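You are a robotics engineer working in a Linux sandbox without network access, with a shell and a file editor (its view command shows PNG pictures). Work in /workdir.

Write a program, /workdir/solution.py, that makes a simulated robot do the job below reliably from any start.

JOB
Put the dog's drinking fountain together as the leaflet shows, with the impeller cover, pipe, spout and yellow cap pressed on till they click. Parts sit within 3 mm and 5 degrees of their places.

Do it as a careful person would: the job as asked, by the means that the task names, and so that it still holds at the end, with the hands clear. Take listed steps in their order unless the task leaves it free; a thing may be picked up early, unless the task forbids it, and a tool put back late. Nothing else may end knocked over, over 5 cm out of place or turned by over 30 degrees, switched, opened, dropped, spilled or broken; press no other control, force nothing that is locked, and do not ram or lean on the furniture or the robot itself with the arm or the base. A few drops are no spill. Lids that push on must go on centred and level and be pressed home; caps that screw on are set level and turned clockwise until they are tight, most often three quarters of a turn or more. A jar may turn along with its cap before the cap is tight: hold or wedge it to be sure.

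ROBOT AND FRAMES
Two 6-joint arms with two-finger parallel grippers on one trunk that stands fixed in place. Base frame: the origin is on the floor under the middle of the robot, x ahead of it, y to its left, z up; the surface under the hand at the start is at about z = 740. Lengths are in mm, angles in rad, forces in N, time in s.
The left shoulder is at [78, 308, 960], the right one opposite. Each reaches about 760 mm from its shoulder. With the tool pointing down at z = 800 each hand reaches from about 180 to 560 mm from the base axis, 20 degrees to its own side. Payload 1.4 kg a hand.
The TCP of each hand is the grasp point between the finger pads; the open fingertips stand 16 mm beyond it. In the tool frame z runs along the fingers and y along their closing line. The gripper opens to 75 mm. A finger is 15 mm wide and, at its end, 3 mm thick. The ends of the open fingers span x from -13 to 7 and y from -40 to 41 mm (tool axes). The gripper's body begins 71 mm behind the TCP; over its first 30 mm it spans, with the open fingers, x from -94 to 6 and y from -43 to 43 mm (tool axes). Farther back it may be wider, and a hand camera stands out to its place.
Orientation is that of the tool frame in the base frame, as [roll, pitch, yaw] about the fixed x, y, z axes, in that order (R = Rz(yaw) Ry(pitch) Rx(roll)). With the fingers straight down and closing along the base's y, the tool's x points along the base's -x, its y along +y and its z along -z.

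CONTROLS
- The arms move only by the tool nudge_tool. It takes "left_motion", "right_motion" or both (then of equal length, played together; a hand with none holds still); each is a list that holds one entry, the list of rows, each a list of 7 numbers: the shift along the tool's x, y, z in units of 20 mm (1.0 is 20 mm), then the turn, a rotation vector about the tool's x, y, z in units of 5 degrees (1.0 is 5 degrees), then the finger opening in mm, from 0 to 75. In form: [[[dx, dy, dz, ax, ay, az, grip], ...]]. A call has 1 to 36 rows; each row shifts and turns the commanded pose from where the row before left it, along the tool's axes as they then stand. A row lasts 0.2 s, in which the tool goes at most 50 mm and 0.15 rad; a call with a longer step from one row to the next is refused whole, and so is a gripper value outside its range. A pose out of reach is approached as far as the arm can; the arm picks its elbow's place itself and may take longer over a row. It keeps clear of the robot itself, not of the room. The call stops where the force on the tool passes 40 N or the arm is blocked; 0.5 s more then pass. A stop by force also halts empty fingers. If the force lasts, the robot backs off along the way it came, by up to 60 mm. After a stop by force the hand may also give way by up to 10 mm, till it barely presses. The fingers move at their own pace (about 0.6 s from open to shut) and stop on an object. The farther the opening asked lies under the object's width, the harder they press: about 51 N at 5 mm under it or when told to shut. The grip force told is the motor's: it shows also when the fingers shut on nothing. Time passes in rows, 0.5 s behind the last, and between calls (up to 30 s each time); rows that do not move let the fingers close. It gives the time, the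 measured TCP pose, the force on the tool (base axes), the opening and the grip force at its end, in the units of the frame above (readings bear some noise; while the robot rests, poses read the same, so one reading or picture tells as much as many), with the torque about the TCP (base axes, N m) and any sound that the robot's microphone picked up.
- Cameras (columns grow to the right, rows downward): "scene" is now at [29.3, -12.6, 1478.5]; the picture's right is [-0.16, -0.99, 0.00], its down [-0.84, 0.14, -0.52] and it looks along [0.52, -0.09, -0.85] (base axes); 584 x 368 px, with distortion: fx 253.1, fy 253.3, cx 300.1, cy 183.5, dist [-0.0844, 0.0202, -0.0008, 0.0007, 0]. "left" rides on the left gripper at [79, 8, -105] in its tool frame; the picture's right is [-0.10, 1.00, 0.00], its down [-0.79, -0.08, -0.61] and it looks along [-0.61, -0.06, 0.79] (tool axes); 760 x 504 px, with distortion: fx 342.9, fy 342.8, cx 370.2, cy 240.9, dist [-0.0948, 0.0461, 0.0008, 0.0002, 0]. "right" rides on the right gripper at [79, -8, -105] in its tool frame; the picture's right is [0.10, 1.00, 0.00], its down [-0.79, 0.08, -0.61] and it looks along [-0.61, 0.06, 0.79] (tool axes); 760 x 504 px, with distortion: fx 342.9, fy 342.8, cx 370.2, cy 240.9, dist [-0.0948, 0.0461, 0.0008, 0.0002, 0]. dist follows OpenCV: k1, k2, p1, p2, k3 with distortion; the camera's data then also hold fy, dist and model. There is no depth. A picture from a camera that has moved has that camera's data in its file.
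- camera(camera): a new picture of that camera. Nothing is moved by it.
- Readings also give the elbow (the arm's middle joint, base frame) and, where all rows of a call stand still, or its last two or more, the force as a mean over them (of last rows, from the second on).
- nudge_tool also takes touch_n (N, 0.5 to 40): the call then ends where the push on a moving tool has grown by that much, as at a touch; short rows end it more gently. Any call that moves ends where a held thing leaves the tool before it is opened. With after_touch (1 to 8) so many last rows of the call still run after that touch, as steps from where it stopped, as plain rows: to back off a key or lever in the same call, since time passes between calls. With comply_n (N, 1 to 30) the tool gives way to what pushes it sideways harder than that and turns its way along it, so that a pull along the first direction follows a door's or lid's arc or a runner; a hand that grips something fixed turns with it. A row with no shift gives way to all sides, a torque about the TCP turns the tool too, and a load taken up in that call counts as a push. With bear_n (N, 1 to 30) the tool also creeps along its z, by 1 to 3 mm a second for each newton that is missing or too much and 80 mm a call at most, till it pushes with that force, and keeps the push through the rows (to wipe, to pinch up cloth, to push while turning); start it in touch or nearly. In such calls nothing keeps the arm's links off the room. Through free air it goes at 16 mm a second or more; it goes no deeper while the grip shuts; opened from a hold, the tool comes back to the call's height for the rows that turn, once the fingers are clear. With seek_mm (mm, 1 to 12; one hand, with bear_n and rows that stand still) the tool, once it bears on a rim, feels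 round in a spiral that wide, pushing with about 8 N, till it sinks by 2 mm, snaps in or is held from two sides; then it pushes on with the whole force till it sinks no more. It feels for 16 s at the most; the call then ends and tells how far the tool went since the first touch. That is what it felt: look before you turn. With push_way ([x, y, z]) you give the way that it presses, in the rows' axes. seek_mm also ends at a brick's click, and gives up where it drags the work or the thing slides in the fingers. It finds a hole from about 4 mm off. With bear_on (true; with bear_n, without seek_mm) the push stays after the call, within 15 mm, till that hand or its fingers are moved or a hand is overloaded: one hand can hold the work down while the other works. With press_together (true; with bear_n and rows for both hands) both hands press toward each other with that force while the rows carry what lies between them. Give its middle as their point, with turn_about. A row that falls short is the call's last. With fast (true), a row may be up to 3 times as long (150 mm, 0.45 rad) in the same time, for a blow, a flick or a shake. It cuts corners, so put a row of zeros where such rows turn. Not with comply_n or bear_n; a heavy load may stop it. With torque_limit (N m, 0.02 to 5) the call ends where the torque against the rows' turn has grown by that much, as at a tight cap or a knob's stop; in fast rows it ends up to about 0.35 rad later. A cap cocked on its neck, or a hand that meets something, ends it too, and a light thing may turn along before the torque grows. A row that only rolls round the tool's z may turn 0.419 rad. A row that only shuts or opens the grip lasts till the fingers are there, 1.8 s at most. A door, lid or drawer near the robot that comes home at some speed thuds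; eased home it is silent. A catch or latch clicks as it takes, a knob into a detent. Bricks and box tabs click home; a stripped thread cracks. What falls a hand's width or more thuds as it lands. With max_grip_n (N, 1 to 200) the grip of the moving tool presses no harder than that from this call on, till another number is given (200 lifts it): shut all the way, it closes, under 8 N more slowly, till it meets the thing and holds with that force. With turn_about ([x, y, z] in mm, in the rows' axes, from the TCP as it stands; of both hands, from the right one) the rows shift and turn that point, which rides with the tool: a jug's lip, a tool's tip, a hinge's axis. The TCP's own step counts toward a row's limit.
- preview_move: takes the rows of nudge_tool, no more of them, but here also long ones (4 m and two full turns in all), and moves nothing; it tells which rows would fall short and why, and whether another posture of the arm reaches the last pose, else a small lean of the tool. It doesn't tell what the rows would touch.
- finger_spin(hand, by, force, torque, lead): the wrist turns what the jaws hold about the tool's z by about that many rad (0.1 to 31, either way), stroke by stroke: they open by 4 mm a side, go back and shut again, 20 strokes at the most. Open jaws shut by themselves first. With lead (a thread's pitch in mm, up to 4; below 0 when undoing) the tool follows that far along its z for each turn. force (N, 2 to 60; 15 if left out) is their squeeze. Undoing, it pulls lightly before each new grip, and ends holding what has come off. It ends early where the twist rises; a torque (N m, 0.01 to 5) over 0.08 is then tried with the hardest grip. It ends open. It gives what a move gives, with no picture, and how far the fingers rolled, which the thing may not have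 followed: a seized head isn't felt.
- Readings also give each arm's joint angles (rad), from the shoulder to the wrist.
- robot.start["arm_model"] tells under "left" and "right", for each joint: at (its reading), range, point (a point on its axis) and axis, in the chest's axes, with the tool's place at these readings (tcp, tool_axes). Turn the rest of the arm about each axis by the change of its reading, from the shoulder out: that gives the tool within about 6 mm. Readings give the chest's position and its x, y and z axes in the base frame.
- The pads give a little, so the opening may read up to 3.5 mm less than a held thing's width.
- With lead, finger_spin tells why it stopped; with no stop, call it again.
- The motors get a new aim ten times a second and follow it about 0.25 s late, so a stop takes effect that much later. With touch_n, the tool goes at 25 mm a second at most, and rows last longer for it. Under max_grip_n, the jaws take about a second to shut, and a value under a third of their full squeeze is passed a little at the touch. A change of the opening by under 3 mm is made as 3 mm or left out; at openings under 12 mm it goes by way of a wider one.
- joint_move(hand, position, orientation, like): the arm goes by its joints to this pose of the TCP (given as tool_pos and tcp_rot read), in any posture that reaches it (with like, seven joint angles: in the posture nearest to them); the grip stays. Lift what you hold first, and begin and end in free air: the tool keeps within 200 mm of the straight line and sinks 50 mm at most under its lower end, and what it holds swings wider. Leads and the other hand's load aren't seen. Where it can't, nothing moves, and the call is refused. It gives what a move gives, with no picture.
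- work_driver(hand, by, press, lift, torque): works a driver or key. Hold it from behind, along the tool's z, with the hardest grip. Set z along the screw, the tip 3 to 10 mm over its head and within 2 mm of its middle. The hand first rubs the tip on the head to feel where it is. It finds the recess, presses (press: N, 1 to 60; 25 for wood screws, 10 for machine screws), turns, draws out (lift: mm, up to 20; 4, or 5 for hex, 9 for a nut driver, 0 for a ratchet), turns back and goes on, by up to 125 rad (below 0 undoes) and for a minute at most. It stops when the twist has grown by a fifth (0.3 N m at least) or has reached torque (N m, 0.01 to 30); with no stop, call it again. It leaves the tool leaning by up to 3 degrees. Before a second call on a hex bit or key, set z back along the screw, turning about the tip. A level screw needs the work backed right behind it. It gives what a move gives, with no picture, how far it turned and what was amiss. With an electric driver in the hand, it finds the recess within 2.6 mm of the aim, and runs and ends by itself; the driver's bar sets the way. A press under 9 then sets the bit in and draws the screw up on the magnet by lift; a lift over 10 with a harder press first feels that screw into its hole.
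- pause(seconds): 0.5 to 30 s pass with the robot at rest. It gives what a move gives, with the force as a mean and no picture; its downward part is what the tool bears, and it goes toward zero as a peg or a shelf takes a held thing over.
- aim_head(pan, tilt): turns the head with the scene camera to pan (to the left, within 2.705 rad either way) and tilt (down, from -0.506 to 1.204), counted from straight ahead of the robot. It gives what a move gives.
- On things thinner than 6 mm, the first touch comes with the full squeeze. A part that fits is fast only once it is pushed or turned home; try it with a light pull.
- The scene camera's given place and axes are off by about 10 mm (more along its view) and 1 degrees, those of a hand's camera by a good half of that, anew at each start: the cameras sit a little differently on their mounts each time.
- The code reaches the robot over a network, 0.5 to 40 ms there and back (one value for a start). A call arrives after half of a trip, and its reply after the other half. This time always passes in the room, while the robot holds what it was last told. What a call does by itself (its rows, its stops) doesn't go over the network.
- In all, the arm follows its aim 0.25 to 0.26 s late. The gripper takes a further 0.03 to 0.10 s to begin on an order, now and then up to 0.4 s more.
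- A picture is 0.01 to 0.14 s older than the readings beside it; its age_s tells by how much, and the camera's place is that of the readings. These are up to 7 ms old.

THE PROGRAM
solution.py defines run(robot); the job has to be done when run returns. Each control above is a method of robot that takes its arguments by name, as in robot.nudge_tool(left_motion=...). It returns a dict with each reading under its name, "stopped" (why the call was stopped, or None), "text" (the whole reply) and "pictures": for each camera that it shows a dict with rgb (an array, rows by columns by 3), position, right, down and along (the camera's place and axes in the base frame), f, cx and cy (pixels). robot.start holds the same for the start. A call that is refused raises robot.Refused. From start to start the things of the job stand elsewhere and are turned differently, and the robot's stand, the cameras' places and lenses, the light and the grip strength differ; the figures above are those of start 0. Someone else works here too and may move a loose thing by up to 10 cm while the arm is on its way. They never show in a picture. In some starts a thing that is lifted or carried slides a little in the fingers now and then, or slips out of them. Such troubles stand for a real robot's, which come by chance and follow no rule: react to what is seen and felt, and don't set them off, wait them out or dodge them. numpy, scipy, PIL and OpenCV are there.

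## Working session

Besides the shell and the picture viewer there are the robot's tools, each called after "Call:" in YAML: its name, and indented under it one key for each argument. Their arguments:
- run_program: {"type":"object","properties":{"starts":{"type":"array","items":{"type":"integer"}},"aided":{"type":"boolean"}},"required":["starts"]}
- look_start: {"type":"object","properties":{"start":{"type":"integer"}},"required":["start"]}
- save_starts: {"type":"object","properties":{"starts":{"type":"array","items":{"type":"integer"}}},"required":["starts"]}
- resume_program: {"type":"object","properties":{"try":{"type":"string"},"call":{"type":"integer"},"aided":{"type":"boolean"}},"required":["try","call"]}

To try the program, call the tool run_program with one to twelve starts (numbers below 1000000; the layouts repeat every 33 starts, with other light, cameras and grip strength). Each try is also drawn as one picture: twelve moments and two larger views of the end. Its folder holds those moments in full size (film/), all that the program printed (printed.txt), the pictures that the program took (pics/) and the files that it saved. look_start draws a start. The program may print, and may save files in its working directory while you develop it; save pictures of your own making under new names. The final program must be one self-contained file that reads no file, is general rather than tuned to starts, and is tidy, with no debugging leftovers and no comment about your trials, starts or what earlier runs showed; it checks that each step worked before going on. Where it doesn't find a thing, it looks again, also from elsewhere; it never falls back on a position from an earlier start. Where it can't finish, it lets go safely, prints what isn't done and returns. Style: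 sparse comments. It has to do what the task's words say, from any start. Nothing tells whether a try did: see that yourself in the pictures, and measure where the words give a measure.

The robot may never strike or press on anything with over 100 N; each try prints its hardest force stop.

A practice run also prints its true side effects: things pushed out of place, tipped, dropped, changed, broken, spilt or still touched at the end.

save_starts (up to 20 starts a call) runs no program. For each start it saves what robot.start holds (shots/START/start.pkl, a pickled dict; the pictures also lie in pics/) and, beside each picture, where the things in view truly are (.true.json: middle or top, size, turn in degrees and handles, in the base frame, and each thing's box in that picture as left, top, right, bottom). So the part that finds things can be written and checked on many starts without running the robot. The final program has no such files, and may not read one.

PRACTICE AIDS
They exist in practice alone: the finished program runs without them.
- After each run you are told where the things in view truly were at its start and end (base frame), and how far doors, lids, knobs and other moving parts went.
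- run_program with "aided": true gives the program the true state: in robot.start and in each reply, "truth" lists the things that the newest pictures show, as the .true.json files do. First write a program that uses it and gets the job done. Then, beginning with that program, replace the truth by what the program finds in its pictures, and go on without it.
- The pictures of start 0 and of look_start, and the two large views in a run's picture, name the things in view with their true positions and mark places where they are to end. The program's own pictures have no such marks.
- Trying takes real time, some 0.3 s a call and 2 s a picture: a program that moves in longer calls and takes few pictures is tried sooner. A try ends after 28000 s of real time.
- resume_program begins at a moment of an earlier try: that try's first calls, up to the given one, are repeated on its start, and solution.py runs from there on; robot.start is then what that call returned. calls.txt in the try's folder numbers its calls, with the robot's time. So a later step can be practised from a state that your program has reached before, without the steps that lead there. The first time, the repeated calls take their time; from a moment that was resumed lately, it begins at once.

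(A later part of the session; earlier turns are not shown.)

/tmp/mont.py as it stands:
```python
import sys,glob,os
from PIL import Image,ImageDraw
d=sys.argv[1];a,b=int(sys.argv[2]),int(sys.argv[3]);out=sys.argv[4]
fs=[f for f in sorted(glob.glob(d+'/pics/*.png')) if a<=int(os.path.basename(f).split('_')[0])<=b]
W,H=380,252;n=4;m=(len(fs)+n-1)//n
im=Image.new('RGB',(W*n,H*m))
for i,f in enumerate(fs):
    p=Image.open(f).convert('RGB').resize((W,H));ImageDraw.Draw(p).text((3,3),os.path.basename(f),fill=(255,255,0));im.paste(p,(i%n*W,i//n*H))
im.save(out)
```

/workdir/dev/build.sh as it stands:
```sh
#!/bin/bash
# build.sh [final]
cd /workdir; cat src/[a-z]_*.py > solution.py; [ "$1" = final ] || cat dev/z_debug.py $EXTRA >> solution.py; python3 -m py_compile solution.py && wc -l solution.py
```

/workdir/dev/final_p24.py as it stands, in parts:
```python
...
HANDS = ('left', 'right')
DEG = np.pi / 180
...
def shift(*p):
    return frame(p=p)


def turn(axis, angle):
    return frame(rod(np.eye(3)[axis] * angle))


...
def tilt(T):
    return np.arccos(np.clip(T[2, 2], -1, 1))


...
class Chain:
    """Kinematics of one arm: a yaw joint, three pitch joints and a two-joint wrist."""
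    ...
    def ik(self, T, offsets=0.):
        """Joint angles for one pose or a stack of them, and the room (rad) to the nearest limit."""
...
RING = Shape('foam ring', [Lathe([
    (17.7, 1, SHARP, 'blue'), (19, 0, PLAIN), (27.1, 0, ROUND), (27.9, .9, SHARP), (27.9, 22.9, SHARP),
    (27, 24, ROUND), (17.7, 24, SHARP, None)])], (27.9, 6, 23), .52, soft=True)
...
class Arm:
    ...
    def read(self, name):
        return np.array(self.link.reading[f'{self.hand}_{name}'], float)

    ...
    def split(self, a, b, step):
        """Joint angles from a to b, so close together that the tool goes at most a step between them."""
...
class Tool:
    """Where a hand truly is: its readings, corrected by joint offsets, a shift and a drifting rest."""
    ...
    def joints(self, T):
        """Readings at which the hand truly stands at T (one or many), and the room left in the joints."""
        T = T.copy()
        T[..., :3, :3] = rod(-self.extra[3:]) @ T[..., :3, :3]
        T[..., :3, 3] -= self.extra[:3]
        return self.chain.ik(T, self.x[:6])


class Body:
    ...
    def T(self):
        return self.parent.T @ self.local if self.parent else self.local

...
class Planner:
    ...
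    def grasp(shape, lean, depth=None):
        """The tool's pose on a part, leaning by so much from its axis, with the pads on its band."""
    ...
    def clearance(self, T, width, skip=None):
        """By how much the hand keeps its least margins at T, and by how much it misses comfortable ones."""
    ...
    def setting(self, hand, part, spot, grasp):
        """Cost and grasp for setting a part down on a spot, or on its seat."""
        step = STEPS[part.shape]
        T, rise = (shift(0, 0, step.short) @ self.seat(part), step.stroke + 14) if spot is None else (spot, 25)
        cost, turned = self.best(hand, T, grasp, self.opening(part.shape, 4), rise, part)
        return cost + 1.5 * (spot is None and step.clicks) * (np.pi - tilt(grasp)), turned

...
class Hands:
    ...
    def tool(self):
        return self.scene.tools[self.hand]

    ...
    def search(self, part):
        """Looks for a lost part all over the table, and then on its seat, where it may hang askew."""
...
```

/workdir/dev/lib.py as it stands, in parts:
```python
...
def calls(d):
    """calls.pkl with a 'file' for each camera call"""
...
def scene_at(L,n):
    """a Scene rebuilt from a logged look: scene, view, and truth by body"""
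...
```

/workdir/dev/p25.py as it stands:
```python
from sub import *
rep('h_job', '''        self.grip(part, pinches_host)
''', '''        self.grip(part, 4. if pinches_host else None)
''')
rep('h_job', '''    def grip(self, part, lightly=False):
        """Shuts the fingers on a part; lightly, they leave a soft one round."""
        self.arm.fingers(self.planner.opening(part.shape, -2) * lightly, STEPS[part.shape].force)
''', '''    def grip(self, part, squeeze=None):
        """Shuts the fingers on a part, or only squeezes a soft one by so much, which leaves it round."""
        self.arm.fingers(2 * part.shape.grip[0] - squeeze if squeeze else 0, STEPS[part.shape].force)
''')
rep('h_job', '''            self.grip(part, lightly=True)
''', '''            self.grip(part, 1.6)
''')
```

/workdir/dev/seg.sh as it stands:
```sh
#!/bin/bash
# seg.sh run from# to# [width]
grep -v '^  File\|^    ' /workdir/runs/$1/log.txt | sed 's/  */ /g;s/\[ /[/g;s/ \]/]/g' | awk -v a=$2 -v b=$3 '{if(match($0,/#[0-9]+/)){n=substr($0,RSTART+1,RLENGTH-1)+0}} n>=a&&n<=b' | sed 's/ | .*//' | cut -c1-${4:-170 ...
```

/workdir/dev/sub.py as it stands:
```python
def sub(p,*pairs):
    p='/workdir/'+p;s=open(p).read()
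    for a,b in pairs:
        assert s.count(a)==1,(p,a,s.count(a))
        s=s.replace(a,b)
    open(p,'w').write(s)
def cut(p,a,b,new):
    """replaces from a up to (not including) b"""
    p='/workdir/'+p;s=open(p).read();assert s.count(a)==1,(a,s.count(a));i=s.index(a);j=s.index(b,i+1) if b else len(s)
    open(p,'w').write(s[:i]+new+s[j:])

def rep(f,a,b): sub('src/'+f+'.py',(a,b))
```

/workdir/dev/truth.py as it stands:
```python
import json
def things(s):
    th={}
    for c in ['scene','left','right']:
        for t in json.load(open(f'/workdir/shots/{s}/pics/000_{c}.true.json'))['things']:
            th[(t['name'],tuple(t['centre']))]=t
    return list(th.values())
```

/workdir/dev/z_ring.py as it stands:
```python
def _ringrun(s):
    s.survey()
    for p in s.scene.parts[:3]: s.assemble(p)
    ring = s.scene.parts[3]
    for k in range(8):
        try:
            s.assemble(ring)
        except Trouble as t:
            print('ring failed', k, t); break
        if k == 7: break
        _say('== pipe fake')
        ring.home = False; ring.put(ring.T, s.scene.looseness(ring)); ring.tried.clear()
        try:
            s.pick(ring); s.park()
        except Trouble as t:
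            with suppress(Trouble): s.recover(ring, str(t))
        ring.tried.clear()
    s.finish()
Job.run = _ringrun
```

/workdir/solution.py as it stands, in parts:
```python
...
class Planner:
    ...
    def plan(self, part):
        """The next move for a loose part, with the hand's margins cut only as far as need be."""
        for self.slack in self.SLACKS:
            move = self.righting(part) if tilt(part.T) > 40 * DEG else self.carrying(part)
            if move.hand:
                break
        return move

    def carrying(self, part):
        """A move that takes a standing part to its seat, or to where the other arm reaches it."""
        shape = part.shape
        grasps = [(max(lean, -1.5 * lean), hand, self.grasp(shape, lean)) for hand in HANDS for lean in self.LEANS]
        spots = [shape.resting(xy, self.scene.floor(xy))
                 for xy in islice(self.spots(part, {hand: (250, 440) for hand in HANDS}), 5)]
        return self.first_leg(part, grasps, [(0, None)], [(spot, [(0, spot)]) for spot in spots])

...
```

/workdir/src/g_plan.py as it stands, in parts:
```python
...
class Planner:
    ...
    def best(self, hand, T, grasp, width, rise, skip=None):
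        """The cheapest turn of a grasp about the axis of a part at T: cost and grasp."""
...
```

Call:
run_program:
  starts: [1044,1037,1038,1024,1013,212,339,1029]
  aided: false

```text
start 1044: the program ran to its end; ended at 561 s after 529 calls; force stops 0; side effects: none; picture: runs/059_start1044/film.png
truly, at the start (base frame, mm): fountain basin middle [530.0, -78.0, 786.0], turned -93.0 degrees; pump motor middle [467.0, 170.0, 763.0], turned -2.0 degrees; pump impeller middle [452.0, 70.0, 763.0], turned 101.0 degrees; foam ring middle [394.0, -271.0, 761.0], turned -53.0 degrees; filter plate middle [587.0, 300.0, 761.0], turned -94.0 degrees; carbon filter middle [385.0, 344.0, 755.0], turned 51.0 degrees; carbon filter middle [385.0, 200.0, 758.0], turned -91.0 degrees; drinking dish middle [551.0, -501.0, 760.0], turned -122.0 degrees; impeller cover middle [527.0, 137.0, 764.0], turned 65.0 degrees; riser pipe middle [584.0, 88.0, 788.0], turned -91.0 degrees; dome spout middle [552.0, -265.0, 763.0], turned -143.0 degrees; spout cap middle [376.0, -445.0, 757.0], turned 35.0 degrees; drying board middle [475.0, -394.0, 744.0], turned -85.0 degrees; drying board middle [485.0, 199.0, 744.0], turned -91.0 degrees
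truly, at the end (base frame, mm): fountain basin middle [530.0, -78.0, 786.0], turned -93.0 degrees; pump motor middle [530.0, -78.0, 762.0], turned -35.0 degrees; foam ring middle [530.0, -78.0, 784.0], turned -105.0 degrees; filter plate middle [587.0, 300.0, 761.0], turned -94.0 degrees; carbon filter middle [385.0, 344.0, 755.0], turned 51.0 degrees; carbon filter middle [385.0, 200.0, 758.0], turned -91.0 degrees; drinking dish middle [551.0, -501.0, 760.0], turned -122.0 degrees; impeller cover middle [530.0, -78.0, 788.0], turned 43.0 degrees; riser pipe middle [584.0, 88.0, 788.0], turned -91.0 degrees; dome spout middle [552.0, -265.0, 763.0], turned -143.0 degrees; spout cap middle [376.0, -445.0, 757.0], turned 35.0 degrees; drying board middle [475.0, -394.0, 744.0], turned -85.0 degrees; drying board middle [485.0, 199.0, 744.0], turned -91.0 degrees

start 1037: the program ran to its end; ended at 576 s after 551 calls; force stops 0; side effects: none; picture: runs/059_start1037/film.png
truly, at the start (base frame, mm): fountain basin middle [556.0, -75.0, 786.0], turned -91.0 degrees; pump motor middle [350.0, 127.0, 760.0], turned -116.0 degrees; pump impeller middle [447.0, 74.0, 763.0], turned 89.0 degrees; foam ring middle [362.0, -345.0, 761.0], turned 22.0 degrees; filter plate middle [550.0, 340.0, 761.0], turned 35.0 degrees; carbon filter middle [550.0, 171.0, 758.0], turned 109.0 degrees; carbon filter middle [355.0, 226.0, 756.0], turned 49.0 degrees; drinking dish middle [533.0, -462.0, 762.0], turned -142.0 degrees; impeller cover middle [520.0, 98.0, 764.0], turned -90.0 degrees; riser pipe middle [585.0, 97.0, 788.0], turned -90.0 degrees; dome spout middle [515.0, -233.0, 761.0], turned 112.0 degrees; spout cap middle [410.0, -313.0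, 757.0], turned 6.0 degrees; drying board middle [486.0, 208.0, 744.0], turned -90.0 degrees; drying board middle [501.0, -390.0, 744.0], turned -70.0 degrees
truly, at the end (base frame, mm): fountain basin middle [556.0, -75.0, 786.0], turned -91.0 degrees; pump motor middle [555.0, -75.0, 762.0], turned 177.0 degrees; foam ring middle [554.0, -75.0, 784.0], turned 77.0 degrees; filter plate middle [550.0, 340.0, 761.0], turned 35.0 degrees; carbon filter middle [550.0, 171.0, 758.0], turned 109.0 degrees; carbon filter middle [355.0, 226.0, 756.0], turned 49.0 degrees; drinking dish middle [533.0, -462.0, 762.0], turned -142.0 degrees; impeller cover middle [555.0, -75.0, 788.0], turned -106.0 degrees; riser pipe middle [585.0, 97.0, 788.0], turned -90.0 degrees; dome spout middle [515.0, -233.0, 761.0], turned 112.0 degrees; spout cap middle [410.0, -313.0, 757.0], turned 6.0 degrees; drying board middle [501.0, -390.0, 744.0], turned -70.0 degrees; drying board middle [486.0, 208.0, 744.0], turned -90.0 degrees

start 1038: the program ran to its end; ended at 657 s after 624 calls; force stops 0; side effects: none; picture: runs/059_start1038/film.png
truly, at the start (base frame, mm): fountain basin middle [513.0, -201.0, 786.0], turned -103.0 degrees; pump motor middle [416.0, -47.0, 760.0], turned -41.0 degrees; pump impeller middle [548.0, 18.0, 763.0], turned 116.0 degrees; foam ring middle [402.0, -394.0, 758.0], turned -70.0 degrees; filter plate middle [623.0, 211.0, 761.0], turned -162.0 degrees; carbon filter middle [413.0, 244.0, 755.0], turned -33.0 degrees; carbon filter middle [416.0, 116.0, 758.0], turned -36.0 degrees; drinking dish middle [614.0, -566.0, 761.0], turned 147.0 degrees; impeller cover middle [465.0, 21.0, 764.0], turned -88.0 degrees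; riser pipe middle [639.0, -10.0, 788.0], turned -90.0 degrees; dome spout middle [676.0, -359.0, 760.0], turned 91.0 degrees; spout cap middle [441.0, -488.0, 757.0], turned 70.0 degrees; drying board middle [539.0, -470.0, 744.0], turned -90.0 degrees
truly, at the end (base frame, mm): fountain basin middle [513.0, -201.0, 786.0], turned -103.0 degrees; pump motor middle [512.0, -200.0, 762.0], turned -73.0 degrees; pump impeller middle [512.0, -200.0, 772.0], turned 96.0 degrees; foam ring middle [512.0, -199.0, 784.0], turned -4.0 degrees; filter plate middle [623.0, 211.0, 761.0], turned -162.0 degrees; carbon filter middle [413.0, 244.0, 755.0], turned -33.0 degrees; carbon filter middle [416.0, 116.0, 758.0], turned -36.0 degrees; drinking dish middle [614.0, -566.0, 761.0], turned 147.0 degrees; impeller cover middle [512.0, -200.0, 788.0], turned -123.0 degrees; riser pipe middle [639.0, -10.0, 788.0], turned -90.0 degrees; dome spout middle [676.0, -359.0, 760.0], turned 91.0 degrees; spout cap middle [441.0, -488.0, 757.0], turned 69.0 degrees; drying board middle [539.0, -470.0, 744.0], turned -90.0 degrees

start 1024: the program ran to its end; ended at 626 s after 575 calls; force stops 0; side effects: none; picture: runs/059_start1024/film.png
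truly, at the start (base frame, mm): fountain basin middle [516.0, -87.0, 786.0], turned 70.0 degrees; pump motor middle [361.0, 129.0, 763.0], turned -172.0 degrees; pump impeller middle [410.0, 109.0, 763.0], turned -91.0 degrees; foam ring middle [401.0, -284.0, 761.0], turned 149.0 degrees; filter plate middle [551.0, 298.0, 761.0], turned -67.0 degrees; carbon filter middle [378.0, 301.0, 758.0], turned -92.0 degrees; carbon filter middle [375.0, 211.0, 758.0], turned -92.0 degrees; drinking dish middle [577.0, -459.0, 760.0], turned -96.0 degrees; impeller cover middle [521.0, 98.0, 764.0], turned -178.0 degrees; riser pipe middle [571.0, 95.0, 788.0], turned -92.0 degrees; dome spout middle [612.0, -291.0, 761.0], turned 68.0 degrees; spout cap middle [365.0, -383.0, 757.0], turned -60.0 degrees; drying board middle [475.0, 208.0, 744.0], turned -92.0 degrees; drying board middle [480.0, -375.0, 744.0], turned -89.0 degrees
truly, at the end (base frame, mm): fountain basin middle [516.0, -87.0, 786.0], turned 70.0 degrees; pump motor middle [516.0, -87.0, 762.0], turned 153.0 degrees; foam ring middle [517.0, -87.0, 784.0], turned -141.0 degrees; filter plate middle [551.0, 298.0, 761.0], turned -67.0 degrees; carbon filter middle [378.0, 301.0, 758.0], turned -92.0 degrees; carbon filter middle [375.0, 211.0, 758.0], turned -92.0 degrees; drinking dish middle [577.0, -459.0, 760.0], turned -96.0 degrees; impeller cover middle [516.0, -87.0, 788.0], turned 175.0 degrees; riser pipe middle [571.0, 95.0, 788.0], turned -92.0 degrees; dome spout middle [612.0, -291.0, 761.0], turned 68.0 degrees; spout cap middle [365.0, -383.0, 757.0], turned -60.0 degrees; drying board middle [480.0, -375.0, 744.0], turned -89.0 degrees; drying board middle [475.0, 208.0, 744.0],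 turned -92.0 degrees

start 1013: the program ran to its end; ended at 534 s after 490 calls; force stops 0; side effects: none; picture: runs/059_start1013/film.png
truly, at the start (base frame, mm): fountain basin middle [411.0, -34.0, 786.0], turned 44.0 degrees; pump motor middle [379.0, 161.0, 763.0], turned -84.0 degrees; pump impeller middle [374.0, 212.0, 763.0], turned -128.0 degrees; foam ring middle [318.0, -282.0, 761.0], turned 97.0 degrees; filter plate middle [487.0, 389.0, 761.0], turned 103.0 degrees; carbon filter middle [335.0, 379.0, 758.0], turned -43.0 degrees; carbon filter middle [494.0, 239.0, 758.0], turned -111.0 degrees; drinking dish middle [507.0, -458.0, 760.0], turned -110.0 degrees; impeller cover middle [509.0, 170.0, 764.0], turned -84.0 degrees; riser pipe middle [574.0, 177.0, 788.0], turned -84.0 degrees; dome spout middle [527.0, -231.0, 763.0], turned -90.0 degrees; spout cap middle [451.0, -294.0, 757.0], turned -33.0 degrees; drying board middle [433.0, -336.0, 744.0], turned -90.0 degrees; drying board middle [463.0, 276.0, 744.0], turned -84.0 degrees; leaflet middle [740.0, -65.0, 873.0], turned -89.0 degrees
truly, at the end (base frame, mm): fountain basin middle [411.0, -34.0, 786.0], turned 44.0 degrees; foam ring middle [411.0, -34.0, 784.0], turned 131.0 degrees; filter plate middle [487.0, 389.0, 761.0], turned 103.0 degrees; carbon filter middle [335.0, 379.0, 758.0], turned -43.0 degrees; carbon filter middle [494.0, 239.0, 758.0], turned -111.0 degrees; drinking dish middle [507.0, -458.0, 760.0], turned -110.0 degrees; impeller cover middle [411.0, -34.0, 788.0], turned -112.0 degrees; riser pipe middle [574.0, 177.0, 788.0], turned -84.0 degrees; dome spout middle [527.0, -231.0, 763.0], turned -90.0 degrees;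 spout cap middle [451.0, -294.0, 757.0], turned -33.0 degrees; drying board middle [433.0, -336.0, 744.0], turned -90.0 degrees; drying board middle [463.0, 276.0, 744.0], turned -84.0 degrees

start 212: the program ran to its end; ended at 308 s after 238 calls; force stops 0; side effects: none; picture: runs/059_start212/film.png
truly, at the start (base frame, mm): fountain basin middle [556.0, -76.0, 786.0], turned -91.0 degrees; pump motor middle [350.0, 127.0, 760.0], turned -116.0 degrees; pump impeller middle [447.0, 74.0, 763.0], turned 89.0 degrees; foam ring middle [361.0, -346.0, 761.0], turned 22.0 degrees; filter plate middle [550.0, 339.0, 761.0], turned 35.0 degrees; carbon filter middle [550.0, 170.0, 758.0], turned 109.0 degrees; carbon filter middle [356.0, 226.0, 756.0], turned 49.0 degrees; drinking dish middle [532.0, -462.0, 762.0], turned -142.0 degrees; impeller cover middle [520.0, 98.0, 764.0], turned -90.0 degrees; riser pipe middle [585.0, 97.0, 788.0], turned -90.0 degrees; dome spout middle [515.0, -233.0, 761.0], turned 112.0 degrees; spout cap middle [409.0, -314.0, 757.0], turned 6.0 degrees; drying board middle [486.0, 208.0, 744.0], turned -90.0 degrees; drying board middle [501.0, -390.0, 744.0], turned -70.0 degrees
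truly, at the end (base frame, mm): fountain basin middle [556.0, -76.0, 786.0], turned -91.0 degrees; pump motor middle [556.0, -75.0, 762.0], turned 173.0 degrees; foam ring middle [566.0, -71.0, 794.0], turned 59.0 degrees; filter plate middle [550.0, 339.0, 761.0], turned 35.0 degrees; carbon filter middle [550.0, 170.0, 758.0], turned 109.0 degrees; carbon filter middle [355.0, 226.0, 756.0], turned 49.0 degrees; drinking dish middle [532.0, -462.0, 762.0], turned -142.0 degrees; impeller cover middle [556.0, -75.0, 788.0], turned -114.0 degrees; riser pipe middle [585.0, 97.0, 788.0], turned -90.0 degrees; dome spout middle [515.0, -233.0, 761.0], turned 112.0 degrees; spout cap middle [409.0, -314.0, 757.0], turned 6.0 degrees; drying board middle [501.0, -390.0, 744.0], turned -70.0 degrees; drying board middle [486.0, 208.0, 744.0], turned -90.0 degrees
ring failed 0 foam ring: there is no way to take it

start 339: the program ran to its end; ended at 518 s after 489 calls; force stops 0; side effects: none; picture: runs/059_start339/film.png
truly, at the start (base frame, mm): fountain basin middle [404.0, -129.0, 786.0], turned 169.0 degrees; pump motor middle [321.0, 32.0, 759.0], turned 23.0 degrees; pump impeller middle [324.0, 371.0, 750.0], turned -49.0 degrees; foam ring middle [364.0, -479.0, 761.0], turned -128.0 degrees; filter plate middle [472.0, 292.0, 761.0], turned -2.0 degrees; carbon filter middle [330.0, 217.0, 758.0], turned -12.0 degrees; carbon filter middle [344.0, 155.0, 758.0], turned -83.0 degrees; drinking dish middle [551.0, -552.0, 760.0], turned 133.0 degrees; impeller cover middle [491.0, 62.0, 764.0], turned -83.0 degrees; riser pipe middle [555.0, 70.0, 788.0], turned -83.0 degrees; dome spout middle [406.0, -353.0, 763.0], turned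 -129.0 degrees; spout cap middle [487.0, -378.0, 757.0], turned 60.0 degrees; drying board middle [443.0, 167.0, 744.0], turned -83.0 degrees; drying board middle [450.0, -465.0, 744.0], turned -93.0 degrees; leaflet middle [718.0, -180.0, 873.0], turned -96.0 degrees
truly, at the end (base frame, mm): fountain basin middle [404.0, -129.0, 786.0], turned 169.0 degrees; pump motor middle [405.0, -129.0, 762.0], turned -33.0 degrees; foam ring middle [405.0, -129.0, 784.0], turned -127.0 degrees; filter plate middle [472.0, 292.0, 761.0], turned -2.0 degrees; carbon filter middle [330.0, 217.0, 758.0], turned -12.0 degrees; carbon filter middle [344.0, 155.0, 758.0], turned -83.0 degrees; drinking dish middle [551.0, -552.0, 760.0], turned 133.0 degrees; impeller cover middle [405.0, -129.0, 788.0], turned -126.0 degrees; riser pipe middle [555.0, 70.0, 788.0], turned -83.0 degrees; dome spout middle [406.0, -353.0, 763.0], turned -129.0 degrees; spout cap middle [487.0, -378.0, 757.0], turned 60.0 degrees; drying board middle [450.0, -465.0, 744.0], turned -93.0 degrees; drying board middle [443.0, 167.0, 744.0], turned -83.0 degrees

start 1029: the program ran to its end; ended at 597 s after 541 calls; force stops 0; side effects: none; picture: runs/059_start1029/film.png
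truly, at the start (base frame, mm): fountain basin middle [487.0, -74.0, 786.0], turned 173.0 degrees; pump motor middle [370.0, 84.0, 760.0], turned -151.0 degrees; pump impeller middle [501.0, 80.0, 763.0], turned 117.0 degrees; foam ring middle [417.0, -234.0, 760.0], turned 177.0 degrees; filter plate middle [543.0, 238.0, 761.0], turned -93.0 degrees; carbon filter middle [418.0, 319.0, 758.0], turned 173.0 degrees; carbon filter middle [403.0, 237.0, 758.0], turned 9.0 degrees; drinking dish middle [593.0, -455.0, 760.0], turned -72.0 degrees; impeller cover middle [554.0, 78.0, 764.0], turned 10.0 degrees; riser pipe middle [604.0, 84.0, 788.0], turned -93.0 degrees; dome spout middle [403.0, -372.0, 763.0], turned 34.0 degrees; drying board middle [504.0, -367.0, 744.0], turned -85.0 degrees; drying board middle [511.0, 200.0, 744.0], turned -93.0 degrees
truly, at the end (base frame, mm): fountain basin middle [487.0, -74.0, 786.0], turned 173.0 degrees; pump motor middle [487.0, -73.0, 762.0], turned 139.0 degrees; foam ring middle [487.0, -72.0, 784.0], turned -146.0 degrees; filter plate middle [543.0, 238.0, 761.0], turned -93.0 degrees; carbon filter middle [418.0, 319.0, 758.0], turned 173.0 degrees; carbon filter middle [403.0, 237.0, 758.0], turned 9.0 degrees; drinking dish middle [593.0, -455.0, 760.0], turned -72.0 degrees; impeller cover middle [487.0, -73.0, 788.0], turned -26.0 degrees; riser pipe middle [604.0, 84.0, 788.0], turned -93.0 degrees; dome spout middle [403.0, -372.0, 763.0], turned 34.0 degrees; spout cap middle [532.0, -308.0, 757.0], turned 126.0 degrees; drying board middle [504.0, -367.0, 744.0], turned -85.0 degrees; drying board middle [511.0, 200.0, 744.0], turned -93.0 degrees
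```

```bash
cd /workdir && cp dev/final_p24.py solution.py && cat > dev/t116.py <<'E'
import glob,re,sys
import numpy as np
for run in sys.argv[1:]:
  n=bad=stuck=0
  for d in sorted(glob.glob(f'runs/{run}_*')):
    L=open(d+'/log.txt').read().split('\n');S=[re.sub(r'\s+',' ',l).replace('[ ','[').replace(' ]',']') for l in L]
    on=False;out=[];first=None
    for i,l in enumerate(S):
        if l.startswith('== '): on=l.startswith('== foam');first=None
        if not on: continue
        if l.startswith(' slid') and 'off[' in l and first is None: first=re.search(r'off\[(.*?)\]',l).group(1)
        if 'left the tool' in l and 'TROUBLE' in l and 'seat[' in S[i-2] and first is None: first='0 0 0'
        if l.startswith(' release') and first:
            ok=[x for x in S[i:i+6] if x.startswith(' OK')];n+=1;bad+=not ok;g=float(first.split()[2]);stuck+=g>13.3
            out.append('%.0f'%g if ok else f'NO{l.split()[1]}[{first}]');first=None
    print(d[14:],*out)
  print(run,'n',n,'stuck',stuck,'bad',bad)
E
python dev/t116.py 059; python dev/t116.py 058 | tail -1
```

```text
1013 15 13 16 16 17 16 14 15
1024 16 NO#208[1.6 0.9 14.9] NO#240[-0.2 -0.1 11.5] 17 15 14 15 NO#454[0.4 -0.1 12.] 15 14 13
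1029 16 15 14 16 16 16 13 14
1037 10 12 14 11 15 16 14 NO#499[1.9 0.5 16.7] 18
1038 15 17 17 17 9 11 17 14
1044 17 16 13 13 14 15 17 16
212 NO#137[-0.6 0.3 10.9]
339 14 15 14 14 15 15 14 15
059 n 61 stuck 48 bad 5
058 n 87 stuck 32 bad 14
```

```bash
cd /workdir && cmp solution.py dev/final_p24.py && bash dev/seg.sh 059_start212 126 152 110 | grep -v "^ plan\|settle"; cat > dev/t117.py <<'E'
from lib import *
L=calls('059_start212');ns=[n for n,c in enumerate(L) if '_state' in c[2]];n=ns[-2]
sc,v,tr=scene_at(L,n);ch=Chain(L[0][2],'left');sc.tools['left']=Tool(sc.tracker,ch,ch.ik(tool(L[0][2],'left'))[0])
pl=Planner(sc);ring=[p for p in sc.parts if p.shape is RING][0];print(ring.centre,tilt(ring.T)/DEG,ring.T[:3,2])
for h in HANDS:
  tl=sc.tools[h]
  for lean in np.r_[pl.LEANS,56*DEG,63*DEG]:
    G=turn(2,np.arctan2(ring.T[2,1],ring.T[2,0]))@pl.SPINS@pl.grasp(RING,lean);P=ring.T@G;q,room=tl.joints(P);room=np.minimum(room,tl.joints(shift(0,0,35)@P)[1]+.02)
    ok=np.flatnonzero((room>.04)&(P[:,2,2]<-.5))
    if len(ok):print(h,round(lean/DEG),[(int(k),round(float(pl.clearance(P[k],68)[0]),1)) for k in ok],'set',pl.setting(h,ring,None,pl.grasp(RING,lean))[0])
E
OMP_NUM_THREADS=1 python dev/t117.py
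```

```text
 look #126 t163 w43.5 ring [553.7 -76. 867.9] t0.6 s0.71 seat[-3.9 -0. 84.2]
 look #128 t165 w43.5 ring [557.3 -75.8 814.4] t0.3 s0.68 seat[1.1 1.6 30.7]
 look #130 t166 w43.5 ring [556.8 -76.3 812.1] t0.1 s0.69 seat[-1.1 0.3 28.4]
 look #132 t167 w43.5 ring [557.9 -75.7 807.3] t0.2 s0.69 seat[1.5 1. 23.7]
 look #134 t168 w43.5 ring [557.9 -75.9 807.7] t0.3 s0.73 seat[0.4 0.3 24.1]
 slid #136 t171 F[-5. -2. 0.6] w54.6 off[-0.6 0.3 10.9] tilt0.3 miss [-0.7 0.2 0.4]
 relax #137 t172 F[3.3 1.9 -0.8] w54.6 off[-0.6 -0.7 11.] tilt0.4
 release #137 t172
 look #140 t174 w63.4 ring [557.5 -76.2 786.6] t0.0 s0.73 MISS1 seat[-0. -0. 3.]
 recapture ring [567.2 -72.3 794.5] t34.8 s0.59
 look #143 t181 w67.4 ring [566.9 -72.2 794.6] t35.0 s0.59
 TROUBLE there is no way to take it #143 t181
 look #147 t186 w67.4 ring [566.7 -72.2 794.7] t34.8 s0.59
 look #149 t189 w67.4 ring [566.7 -72.2 794.7] t35.0 s0.61
 TROUBLE there is no way to take it #149 t189
[566.5  -72.12 795.07] 35.00988007258323 [0.53 0.21 0.82]
left 56 [(7, -8.5), (8, -5.2)] set 0.901810040167973
left 63 [(7, -9.3), (8, -7.5), (9, -4.1), (10, 2.8)] set inf
right 56 [(12, 3.9), (13, 3.9)] set 0.8695877321597557
right 63 [(10, 2.8), (11, 3.9), (12, 3.9), (13, 3.9), (14, 3.4)] set inf
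```

```bash
cd /workdir && cp dev/p25.py dev/p25_loose.py && cp dev/src_p24/*.py src/ && cd dev && cat > p26.py <<'E'
from sub import *
rep('g_plan', '''        shape = part.shape
        grasps = [(max(lean, -1.5 * lean), hand, self.grasp(shape, lean)) for hand in HANDS for lean in self.LEANS]
''', '''        shape, leans = part.shape, self.LEANS
        if tilt(part.T) > 20 * DEG:
            leans = np.r_[leans, 55 * DEG, 59 * DEG]
        grasps = [(max(lean, -1.5 * lean), hand, self.grasp(shape, lean)) for hand in HANDS for lean in leans]
''')
E
python p26.py && cd .. && cat >> dev/t117.py <<'E'
sc.firm=np.zeros(sc.GRID.shape[:2],bool);m=pl.plan(ring);print('plan',m.hand,m.cost,m.hand and np.degrees(np.arccos(-m.grasp[2,2])))
E
OMP_NUM_THREADS=1 python dev/t117.py | tail -1; mkdir -p dev/src_p26 && cp src/*.py dev/src_p26/ && bash dev/build.sh final && cp solution.py dev/final_p26.py && EXTRA=dev/z_ring.py bash dev/build.sh
```

```text
plan right 9.86475313404342 59.00000000000001
2040 solution.py
2156 solution.py
```

```bash
cd /workdir && cat >> dev/t117.py <<'E'
for lean in (55,56,59):
    g=pl.grasp(RING,lean*DEG);c,t=pl.best('right',ring.T,g,68,35)
    print(lean,'take',c,t is not None and (sc.tools['right'].joints(ring.T@t),pl.clearance(ring.T@t,68)),'set',pl.setting('right',ring,None,g)[0])
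E
OMP_NUM_THREADS=1 python dev/t117.py | tail -3
```

```text
55 take inf False set 0.7134800924761393
56 take 0.6413578197231699 ((array([0.42, 1.13, 0.78, 0.86, 1.59, 0.05]), np.float64(0.12148252832236242)), (np.float64(3.8505812736335097), np.float64(0.0))) set 0.8695877321597557
59 take 0.025874040157074257 ((array([0.43, 1.05, 0.95, 0.72, 1.59, 0.05]), np.float64(0.20520255101786508)), (np.float64(3.8506325988771986), np.float64(0.0))) set 8.809134835209692
```

```bash
cd /workdir && sed -i 's/leans = np.r_\[leans, 55 \* DEG, 59 \* DEG\]/leans = np.r_[leans, np.array([53, 56, 59]) * DEG]/' src/g_plan.py && OMP_NUM_THREADS=1 python dev/t117.py | grep plan; cp src/*.py dev/src_p26/ && bash dev/build.sh final && cp solution.py dev/final_p26.py && diff dev/final_p24.py dev/final_p26.py; EXTRA=dev/z_ring.py bash dev/build.sh
```

```text
plan right 2.48832993299975 56.000000000000014
2040 solution.py
1444,1445c1444,1447
<         shape = part.shape
<         grasps = [(max(lean, -1.5 * lean), hand, self.grasp(shape, lean)) for hand in HANDS for lean in self.LEANS]
---
>         shape, leans = part.shape, self.LEANS
>         if tilt(part.T) > 20 * DEG:
>             leans = np.r_[leans, np.array([53, 56, 59]) * DEG]
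>         grasps = [(max(lean, -1.5 * lean), hand, self.grasp(shape, lean)) for hand in HANDS for lean in leans]
2156 solution.py
```

Call:
run_program:
  starts: [1044,1037,1038,1024,1013,212,339,1029]
  aided: false

```text
start 1044: the program ran to its end; ended at 608 s after 580 calls; force stops 0; side effects: none; picture: runs/060_start1044/film.png
truly, at the start (base frame, mm): fountain basin middle [530.0, -78.0, 786.0], turned -93.0 degrees; pump motor middle [467.0, 170.0, 763.0], turned -2.0 degrees; pump impeller middle [452.0, 70.0, 763.0], turned 101.0 degrees; foam ring middle [394.0, -271.0, 761.0], turned -53.0 degrees; filter plate middle [587.0, 300.0, 761.0], turned -94.0 degrees; carbon filter middle [385.0, 344.0, 755.0], turned 51.0 degrees; carbon filter middle [385.0, 200.0, 758.0], turned -91.0 degrees; drinking dish middle [551.0, -501.0, 760.0], turned -122.0 degrees; impeller cover middle [527.0, 137.0, 764.0], turned 65.0 degrees; riser pipe middle [584.0, 88.0, 788.0], turned -91.0 degrees; dome spout middle [552.0, -265.0, 763.0], turned -143.0 degrees; spout cap middle [376.0, -445.0, 757.0], turned 35.0 degrees; drying board middle [475.0, -394.0, 744.0], turned -85.0 degrees; drying board middle [485.0, 199.0, 744.0], turned -91.0 degrees
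truly, at the end (base frame, mm): fountain basin middle [530.0, -78.0, 786.0], turned -93.0 degrees; pump motor middle [531.0, -77.0, 762.0], turned -32.0 degrees; foam ring middle [530.0, -78.0, 784.0], turned -23.0 degrees; filter plate middle [587.0, 300.0, 761.0], turned -94.0 degrees; carbon filter middle [385.0, 344.0, 755.0], turned 51.0 degrees; carbon filter middle [385.0, 200.0, 758.0], turned -91.0 degrees; drinking dish middle [551.0, -501.0, 760.0], turned -122.0 degrees; impeller cover middle [531.0, -77.0, 788.0], turned 44.0 degrees; riser pipe middle [584.0, 88.0, 788.0], turned -91.0 degrees; dome spout middle [552.0, -265.0, 763.0], turned -143.0 degrees; spout cap middle [376.0, -445.0, 757.0], turned 35.0 degrees; drying board middle [475.0, -394.0, 744.0], turned -85.0 degrees; drying board middle [485.0, 199.0, 744.0], turned -91.0 degrees

start 1037: the program ran to its end; ended at 1006 s after 777 calls; force stops 0; side effects: none; picture: runs/060_start1037/film.png
truly, at the start (base frame, mm): fountain basin middle [556.0, -75.0, 786.0], turned -91.0 degrees; pump motor middle [350.0, 127.0, 760.0], turned -116.0 degrees; pump impeller middle [447.0, 74.0, 763.0], turned 89.0 degrees; foam ring middle [362.0, -345.0, 761.0], turned 22.0 degrees; filter plate middle [550.0, 340.0, 761.0], turned 35.0 degrees; carbon filter middle [550.0, 171.0, 758.0], turned 109.0 degrees; carbon filter middle [355.0, 226.0, 756.0], turned 49.0 degrees; drinking dish middle [533.0, -462.0, 762.0], turned -142.0 degrees; impeller cover middle [520.0, 98.0, 764.0], turned -90.0 degrees; riser pipe middle [585.0, 97.0, 788.0], turned -90.0 degrees; dome spout middle [515.0, -233.0, 761.0], turned 112.0 degrees; spout cap middle [410.0, -313.0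, 757.0], turned 6.0 degrees; drying board middle [486.0, 208.0, 744.0], turned -90.0 degrees; drying board middle [501.0, -390.0, 744.0], turned -70.0 degrees
truly, at the end (base frame, mm): fountain basin middle [543.0, -72.0, 786.0], turned -96.0 degrees; pump motor middle [543.0, -72.0, 762.0], turned 161.0 degrees; foam ring middle [491.0, -87.0, 760.0], turned -144.0 degrees; filter plate middle [550.0, 340.0, 761.0], turned 35.0 degrees; carbon filter middle [550.0, 171.0, 758.0], turned 109.0 degrees; carbon filter middle [355.0, 226.0, 756.0], turned 49.0 degrees; drinking dish middle [533.0, -462.0, 762.0], turned -142.0 degrees; impeller cover middle [543.0, -72.0, 788.0], turned -108.0 degrees; riser pipe middle [585.0, 97.0, 788.0], turned -90.0 degrees; dome spout middle [515.0, -233.0, 761.0], turned 112.0 degrees; spout cap middle [410.0, -313.0, 757.0], turned 6.0 degrees; drying board middle [501.0, -390.0, 744.0], turned -70.0 degrees; drying board middle [486.0, 208.0, 744.0], turned -90.0 degrees
ring failed 7 foam ring: there is no way to take it

start 1038: the program ran to its end; ended at 496 s after 489 calls; force stops 0; side effects: none; picture: runs/060_start1038/film.png
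truly, at the start (base frame, mm): fountain basin middle [513.0, -201.0, 786.0], turned -103.0 degrees; pump motor middle [416.0, -47.0, 760.0], turned -41.0 degrees; pump impeller middle [548.0, 18.0, 763.0], turned 116.0 degrees; foam ring middle [402.0, -394.0, 758.0], turned -70.0 degrees; filter plate middle [623.0, 211.0, 761.0], turned -162.0 degrees; carbon filter middle [413.0, 244.0, 755.0], turned -33.0 degrees; carbon filter middle [416.0, 116.0, 758.0], turned -36.0 degrees; drinking dish middle [614.0, -566.0, 761.0], turned 147.0 degrees; impeller cover middle [465.0, 21.0, 764.0], turned -88.0 degrees; riser pipe middle [639.0, -10.0, 788.0], turned -90.0 degrees; dome spout middle [676.0, -359.0, 760.0], turned 91.0 degrees; spout cap middle [441.0, -488.0, 757.0], turned 70.0 degrees; drying board middle [539.0, -470.0, 744.0], turned -90.0 degrees
truly, at the end (base frame, mm): fountain basin middle [513.0, -201.0, 786.0], turned -103.0 degrees; pump motor middle [513.0, -201.0, 762.0], turned -73.0 degrees; pump impeller middle [513.0, -201.0, 773.0], turned 89.0 degrees; foam ring middle [513.0, -201.0, 784.0], turned -40.0 degrees; filter plate middle [623.0, 211.0, 761.0], turned -162.0 degrees; carbon filter middle [413.0, 244.0, 755.0], turned -33.0 degrees; carbon filter middle [416.0, 116.0, 758.0], turned -36.0 degrees; drinking dish middle [614.0, -566.0, 761.0], turned 147.0 degrees; impeller cover middle [513.0, -201.0, 788.0], turned -117.0 degrees; riser pipe middle [639.0, -10.0, 788.0], turned -90.0 degrees; dome spout middle [676.0, -359.0, 760.0], turned 91.0 degrees; spout cap middle [441.0, -488.0, 757.0], turned 69.0 degrees; drying board middle [539.0, -470.0, 744.0], turned -90.0 degrees

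start 1024: the program ran to its end; ended at 580 s after 538 calls; force stops 0; side effects: none; picture: runs/060_start1024/film.png
truly, at the start (base frame, mm): fountain basin middle [516.0, -87.0, 786.0], turned 70.0 degrees; pump motor middle [361.0, 129.0, 763.0], turned -172.0 degrees; pump impeller middle [410.0, 109.0, 763.0], turned -91.0 degrees; foam ring middle [401.0, -284.0, 761.0], turned 149.0 degrees; filter plate middle [551.0, 298.0, 761.0], turned -67.0 degrees; carbon filter middle [378.0, 301.0, 758.0], turned -92.0 degrees; carbon filter middle [375.0, 211.0, 758.0], turned -92.0 degrees; drinking dish middle [577.0, -459.0, 760.0], turned -96.0 degrees; impeller cover middle [521.0, 98.0, 764.0], turned -178.0 degrees; riser pipe middle [571.0, 95.0, 788.0], turned -92.0 degrees; dome spout middle [612.0, -291.0, 761.0], turned 68.0 degrees; spout cap middle [365.0, -383.0, 757.0], turned -60.0 degrees; drying board middle [475.0, 208.0, 744.0], turned -92.0 degrees; drying board middle [480.0, -375.0, 744.0], turned -89.0 degrees
truly, at the end (base frame, mm): fountain basin middle [516.0, -87.0, 786.0], turned 70.0 degrees; pump motor middle [517.0, -87.0, 762.0], turned 173.0 degrees; foam ring middle [517.0, -88.0, 784.0], turned 165.0 degrees; filter plate middle [551.0, 298.0, 761.0], turned -67.0 degrees; carbon filter middle [378.0, 301.0, 758.0], turned -92.0 degrees; carbon filter middle [375.0, 211.0, 758.0], turned -92.0 degrees; drinking dish middle [577.0, -459.0, 760.0], turned -96.0 degrees; impeller cover middle [517.0, -87.0, 788.0], turned -175.0 degrees; riser pipe middle [571.0, 95.0, 788.0], turned -92.0 degrees; dome spout middle [612.0, -291.0, 761.0], turned 68.0 degrees; spout cap middle [365.0, -383.0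, 757.0], turned -60.0 degrees; drying board middle [480.0, -375.0, 744.0], turned -89.0 degrees; drying board middle [475.0, 208.0, 744.0], turned -92.0 degrees

start 1013: the program ran to its end; ended at 592 s after 561 calls; force stops 0; side effects: none; picture: runs/060_start1013/film.png
truly, at the start (base frame, mm): fountain basin middle [411.0, -34.0, 786.0], turned 44.0 degrees; pump motor middle [379.0, 161.0, 763.0], turned -84.0 degrees; pump impeller middle [374.0, 212.0, 763.0], turned -128.0 degrees; foam ring middle [318.0, -282.0, 761.0], turned 97.0 degrees; filter plate middle [487.0, 389.0, 761.0], turned 103.0 degrees; carbon filter middle [335.0, 379.0, 758.0], turned -43.0 degrees; carbon filter middle [494.0, 239.0, 758.0], turned -111.0 degrees; drinking dish middle [507.0, -458.0, 760.0], turned -110.0 degrees; impeller cover middle [509.0, 170.0, 764.0], turned -84.0 degrees; riser pipe middle [574.0, 177.0, 788.0], turned -84.0 degrees; dome spout middle [527.0, -231.0, 763.0], turned -90.0 degrees; spout cap middle [451.0, -294.0, 757.0], turned -33.0 degrees; drying board middle [433.0, -336.0, 744.0], turned -90.0 degrees; drying board middle [463.0, 276.0, 744.0], turned -84.0 degrees; leaflet middle [740.0, -65.0, 873.0], turned -89.0 degrees
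truly, at the end (base frame, mm): fountain basin middle [411.0, -34.0, 786.0], turned 44.0 degrees; foam ring middle [410.0, -35.0, 784.0], turned 120.0 degrees; filter plate middle [487.0, 389.0, 761.0], turned 103.0 degrees; carbon filter middle [335.0, 379.0, 758.0], turned -43.0 degrees; carbon filter middle [494.0, 239.0, 758.0], turned -111.0 degrees; drinking dish middle [507.0, -458.0, 760.0], turned -110.0 degrees; impeller cover middle [410.0, -35.0, 788.0], turned -117.0 degrees; riser pipe middle [574.0, 177.0, 788.0], turned -84.0 degrees; dome spout middle [527.0, -231.0, 763.0], turned -90.0 degrees; spout cap middle [451.0, -294.0, 757.0], turned -33.0 degrees; drying board middle [433.0, -336.0, 744.0], turned -90.0 degrees; drying board middle [463.0, 276.0, 744.0], turned -84.0 degrees

start 212: the program ran to its end; ended at 554 s after 527 calls; force stops 1, the hardest at 56 N; side effects: none; picture: runs/060_start212/film.png
truly, at the start (base frame, mm): fountain basin middle [556.0, -76.0, 786.0], turned -91.0 degrees; pump motor middle [350.0, 127.0, 760.0], turned -116.0 degrees; pump impeller middle [447.0, 74.0, 763.0], turned 89.0 degrees; foam ring middle [361.0, -346.0, 761.0], turned 22.0 degrees; filter plate middle [550.0, 339.0, 761.0], turned 35.0 degrees; carbon filter middle [550.0, 170.0, 758.0], turned 109.0 degrees; carbon filter middle [356.0, 226.0, 756.0], turned 49.0 degrees; drinking dish middle [532.0, -462.0, 762.0], turned -142.0 degrees; impeller cover middle [520.0, 98.0, 764.0], turned -90.0 degrees; riser pipe middle [585.0, 97.0, 788.0], turned -90.0 degrees; dome spout middle [515.0, -233.0, 761.0], turned 112.0 degrees; spout cap middle [409.0, -314.0, 757.0], turned 6.0 degrees; drying board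 middle [486.0, 208.0, 744.0], turned -90.0 degrees; drying board middle [501.0, -390.0, 744.0], turned -70.0 degrees
truly, at the end (base frame, mm): fountain basin middle [556.0, -76.0, 786.0], turned -91.0 degrees; pump motor middle [556.0, -75.0, 762.0], turned 174.0 degrees; foam ring middle [555.0, -75.0, 784.0], turned 25.0 degrees; filter plate middle [550.0, 339.0, 761.0], turned 35.0 degrees; carbon filter middle [550.0, 170.0, 758.0], turned 109.0 degrees; carbon filter middle [355.0, 226.0, 756.0], turned 49.0 degrees; drinking dish middle [532.0, -462.0, 762.0], turned -142.0 degrees; impeller cover middle [556.0, -75.0, 788.0], turned -97.0 degrees; riser pipe middle [585.0, 97.0, 788.0], turned -90.0 degrees; dome spout middle [515.0, -233.0, 761.0], turned 112.0 degrees; spout cap middle [409.0, -314.0, 757.0], turned 6.0 degrees; drying board middle [501.0, -390.0, 744.0], turned -70.0 degrees; drying board middle [486.0, 208.0, 744.0], turned -90.0 degrees

start 339: the program ran to its end; ended at 585 s after 561 calls; force stops 0; side effects: none; picture: runs/060_start339/film.png
truly, at the start (base frame, mm): fountain basin middle [404.0, -129.0, 786.0], turned 169.0 degrees; pump motor middle [321.0, 32.0, 759.0], turned 23.0 degrees; pump impeller middle [324.0, 371.0, 750.0], turned -49.0 degrees; foam ring middle [364.0, -479.0, 761.0], turned -128.0 degrees; filter plate middle [472.0, 292.0, 761.0], turned -2.0 degrees; carbon filter middle [330.0, 217.0, 758.0], turned -12.0 degrees; carbon filter middle [344.0, 155.0, 758.0], turned -83.0 degrees; drinking dish middle [551.0, -552.0, 760.0], turned 133.0 degrees; impeller cover middle [491.0, 62.0, 764.0], turned -83.0 degrees; riser pipe middle [555.0, 70.0, 788.0],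 turned -83.0 degrees; dome spout middle [406.0, -353.0, 763.0], turned -129.0 degrees; spout cap middle [487.0, -378.0, 757.0], turned 60.0 degrees; drying board middle [443.0, 167.0, 744.0], turned -83.0 degrees; drying board middle [450.0, -465.0, 744.0], turned -93.0 degrees; leaflet middle [718.0, -180.0, 873.0], turned -96.0 degrees
truly, at the end (base frame, mm): fountain basin middle [404.0, -129.0, 786.0], turned 169.0 degrees; pump motor middle [405.0, -129.0, 762.0], turned -23.0 degrees; foam ring middle [404.0, -129.0, 784.0], turned -74.0 degrees; filter plate middle [472.0, 292.0, 761.0], turned -2.0 degrees; carbon filter middle [330.0, 217.0, 758.0], turned -12.0 degrees; carbon filter middle [344.0, 155.0, 758.0], turned -83.0 degrees; drinking dish middle [551.0, -552.0, 760.0], turned 133.0 degrees; impeller cover middle [405.0, -129.0, 788.0], turned -112.0 degrees; riser pipe middle [555.0, 70.0, 788.0], turned -83.0 degrees; dome spout middle [406.0, -353.0, 763.0], turned -129.0 degrees; spout cap middle [487.0, -378.0, 757.0], turned 60.0 degrees; drying board middle [450.0, -465.0, 744.0], turned -93.0 degrees; drying board middle [443.0, 167.0, 744.0], turned -83.0 degrees

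start 1029: the program ran to its end; ended at 590 s after 323 calls; force stops 0; side effects: none; picture: runs/060_start1029/film.png
truly, at the start (base frame, mm): fountain basin middle [487.0, -74.0, 786.0], turned 173.0 degrees; pump motor middle [370.0, 84.0, 760.0], turned -151.0 degrees; pump impeller middle [501.0, 80.0, 763.0], turned 117.0 degrees; foam ring middle [417.0, -234.0, 760.0], turned 177.0 degrees; filter plate middle [543.0, 238.0, 761.0], turned -93.0 degrees; carbon filter middle [418.0, 319.0, 758.0], turned 173.0 degrees; carbon filter middle [403.0, 237.0, 758.0], turned 9.0 degrees; drinking dish middle [593.0, -455.0, 760.0], turned -72.0 degrees; impeller cover middle [554.0, 78.0, 764.0], turned 10.0 degrees; riser pipe middle [604.0, 84.0, 788.0], turned -93.0 degrees; dome spout middle [403.0, -372.0, 763.0], turned 34.0 degrees; drying board middle [504.0, -367.0, 744.0], turned -85.0 degrees; drying board middle [511.0, 200.0, 744.0], turned -93.0 degrees
truly, at the end (base frame, mm): fountain basin middle [487.0, -74.0, 786.0], turned 173.0 degrees; pump motor middle [488.0, -74.0, 762.0], turned 123.0 degrees; foam ring middle [538.0, -48.0, 777.0], turned 107.0 degrees; filter plate middle [543.0, 238.0, 761.0], turned -93.0 degrees; carbon filter middle [418.0, 319.0, 758.0], turned 173.0 degrees; carbon filter middle [403.0, 237.0, 758.0], turned 9.0 degrees; drinking dish middle [593.0, -455.0, 760.0], turned -72.0 degrees; impeller cover middle [488.0, -74.0, 788.0], turned -27.0 degrees; riser pipe middle [604.0, 84.0, 788.0], turned -93.0 degrees; dome spout middle [403.0, -372.0, 763.0], turned 34.0 degrees; spout cap middle [532.0, -308.0, 757.0], turned 126.0 degrees; drying board middle [504.0, -367.0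, 744.0], turned -85.0 degrees; drying board middle [511.0, 200.0, 744.0], turned -93.0 degrees
ring failed 0 foam ring: there is no way to take it
```

```bash
cd /workdir && cp dev/final_p26.py solution.py && python dev/t116.py 060; grep -c "lean 5[369]" runs/060_*/log.txt
```

```text
1013 16 12 9 9 12 NO#436[-0.4 -0.8 17.9] 12 12 11
1024 NO#159[1.1 0.3 15.9] 15 10 16 15 9 14 NO#502[0.5 0.5 11.8] 14
1029 NO#162[7.2 3.4 21.1]
1037 14 19 17 14 17 NO#370[3.5 -0.7 19.3] NO#399[2. 0.3 14.1] 10
1038 14 14 10 13 16 9 8 14
1044 10 17 16 12 16 13 14 NO#535[4.9 1. 18.8] NO#562[0.3 -1.4 9.8]
212 10 10 18 17 10 11 NO#480[5. 2.6 17.] NO#508[3.8 2.2 16.8]
339 11 13 12 13 12 NO#414[-1.6 -0.1 9.9] 11 9 NO#531[-2.7 -0.4 14.] 10
060 n 62 stuck 30 bad 12
runs/060_start1013/log.txt:0
runs/060_start1024/log.txt:0
runs/060_start1029/log.txt:2
runs/060_start1037/log.txt:2
runs/060_start1038/log.txt:0
runs/060_start1044/log.txt:2
runs/060_start212/log.txt:2
runs/060_start339/log.txt:0
```

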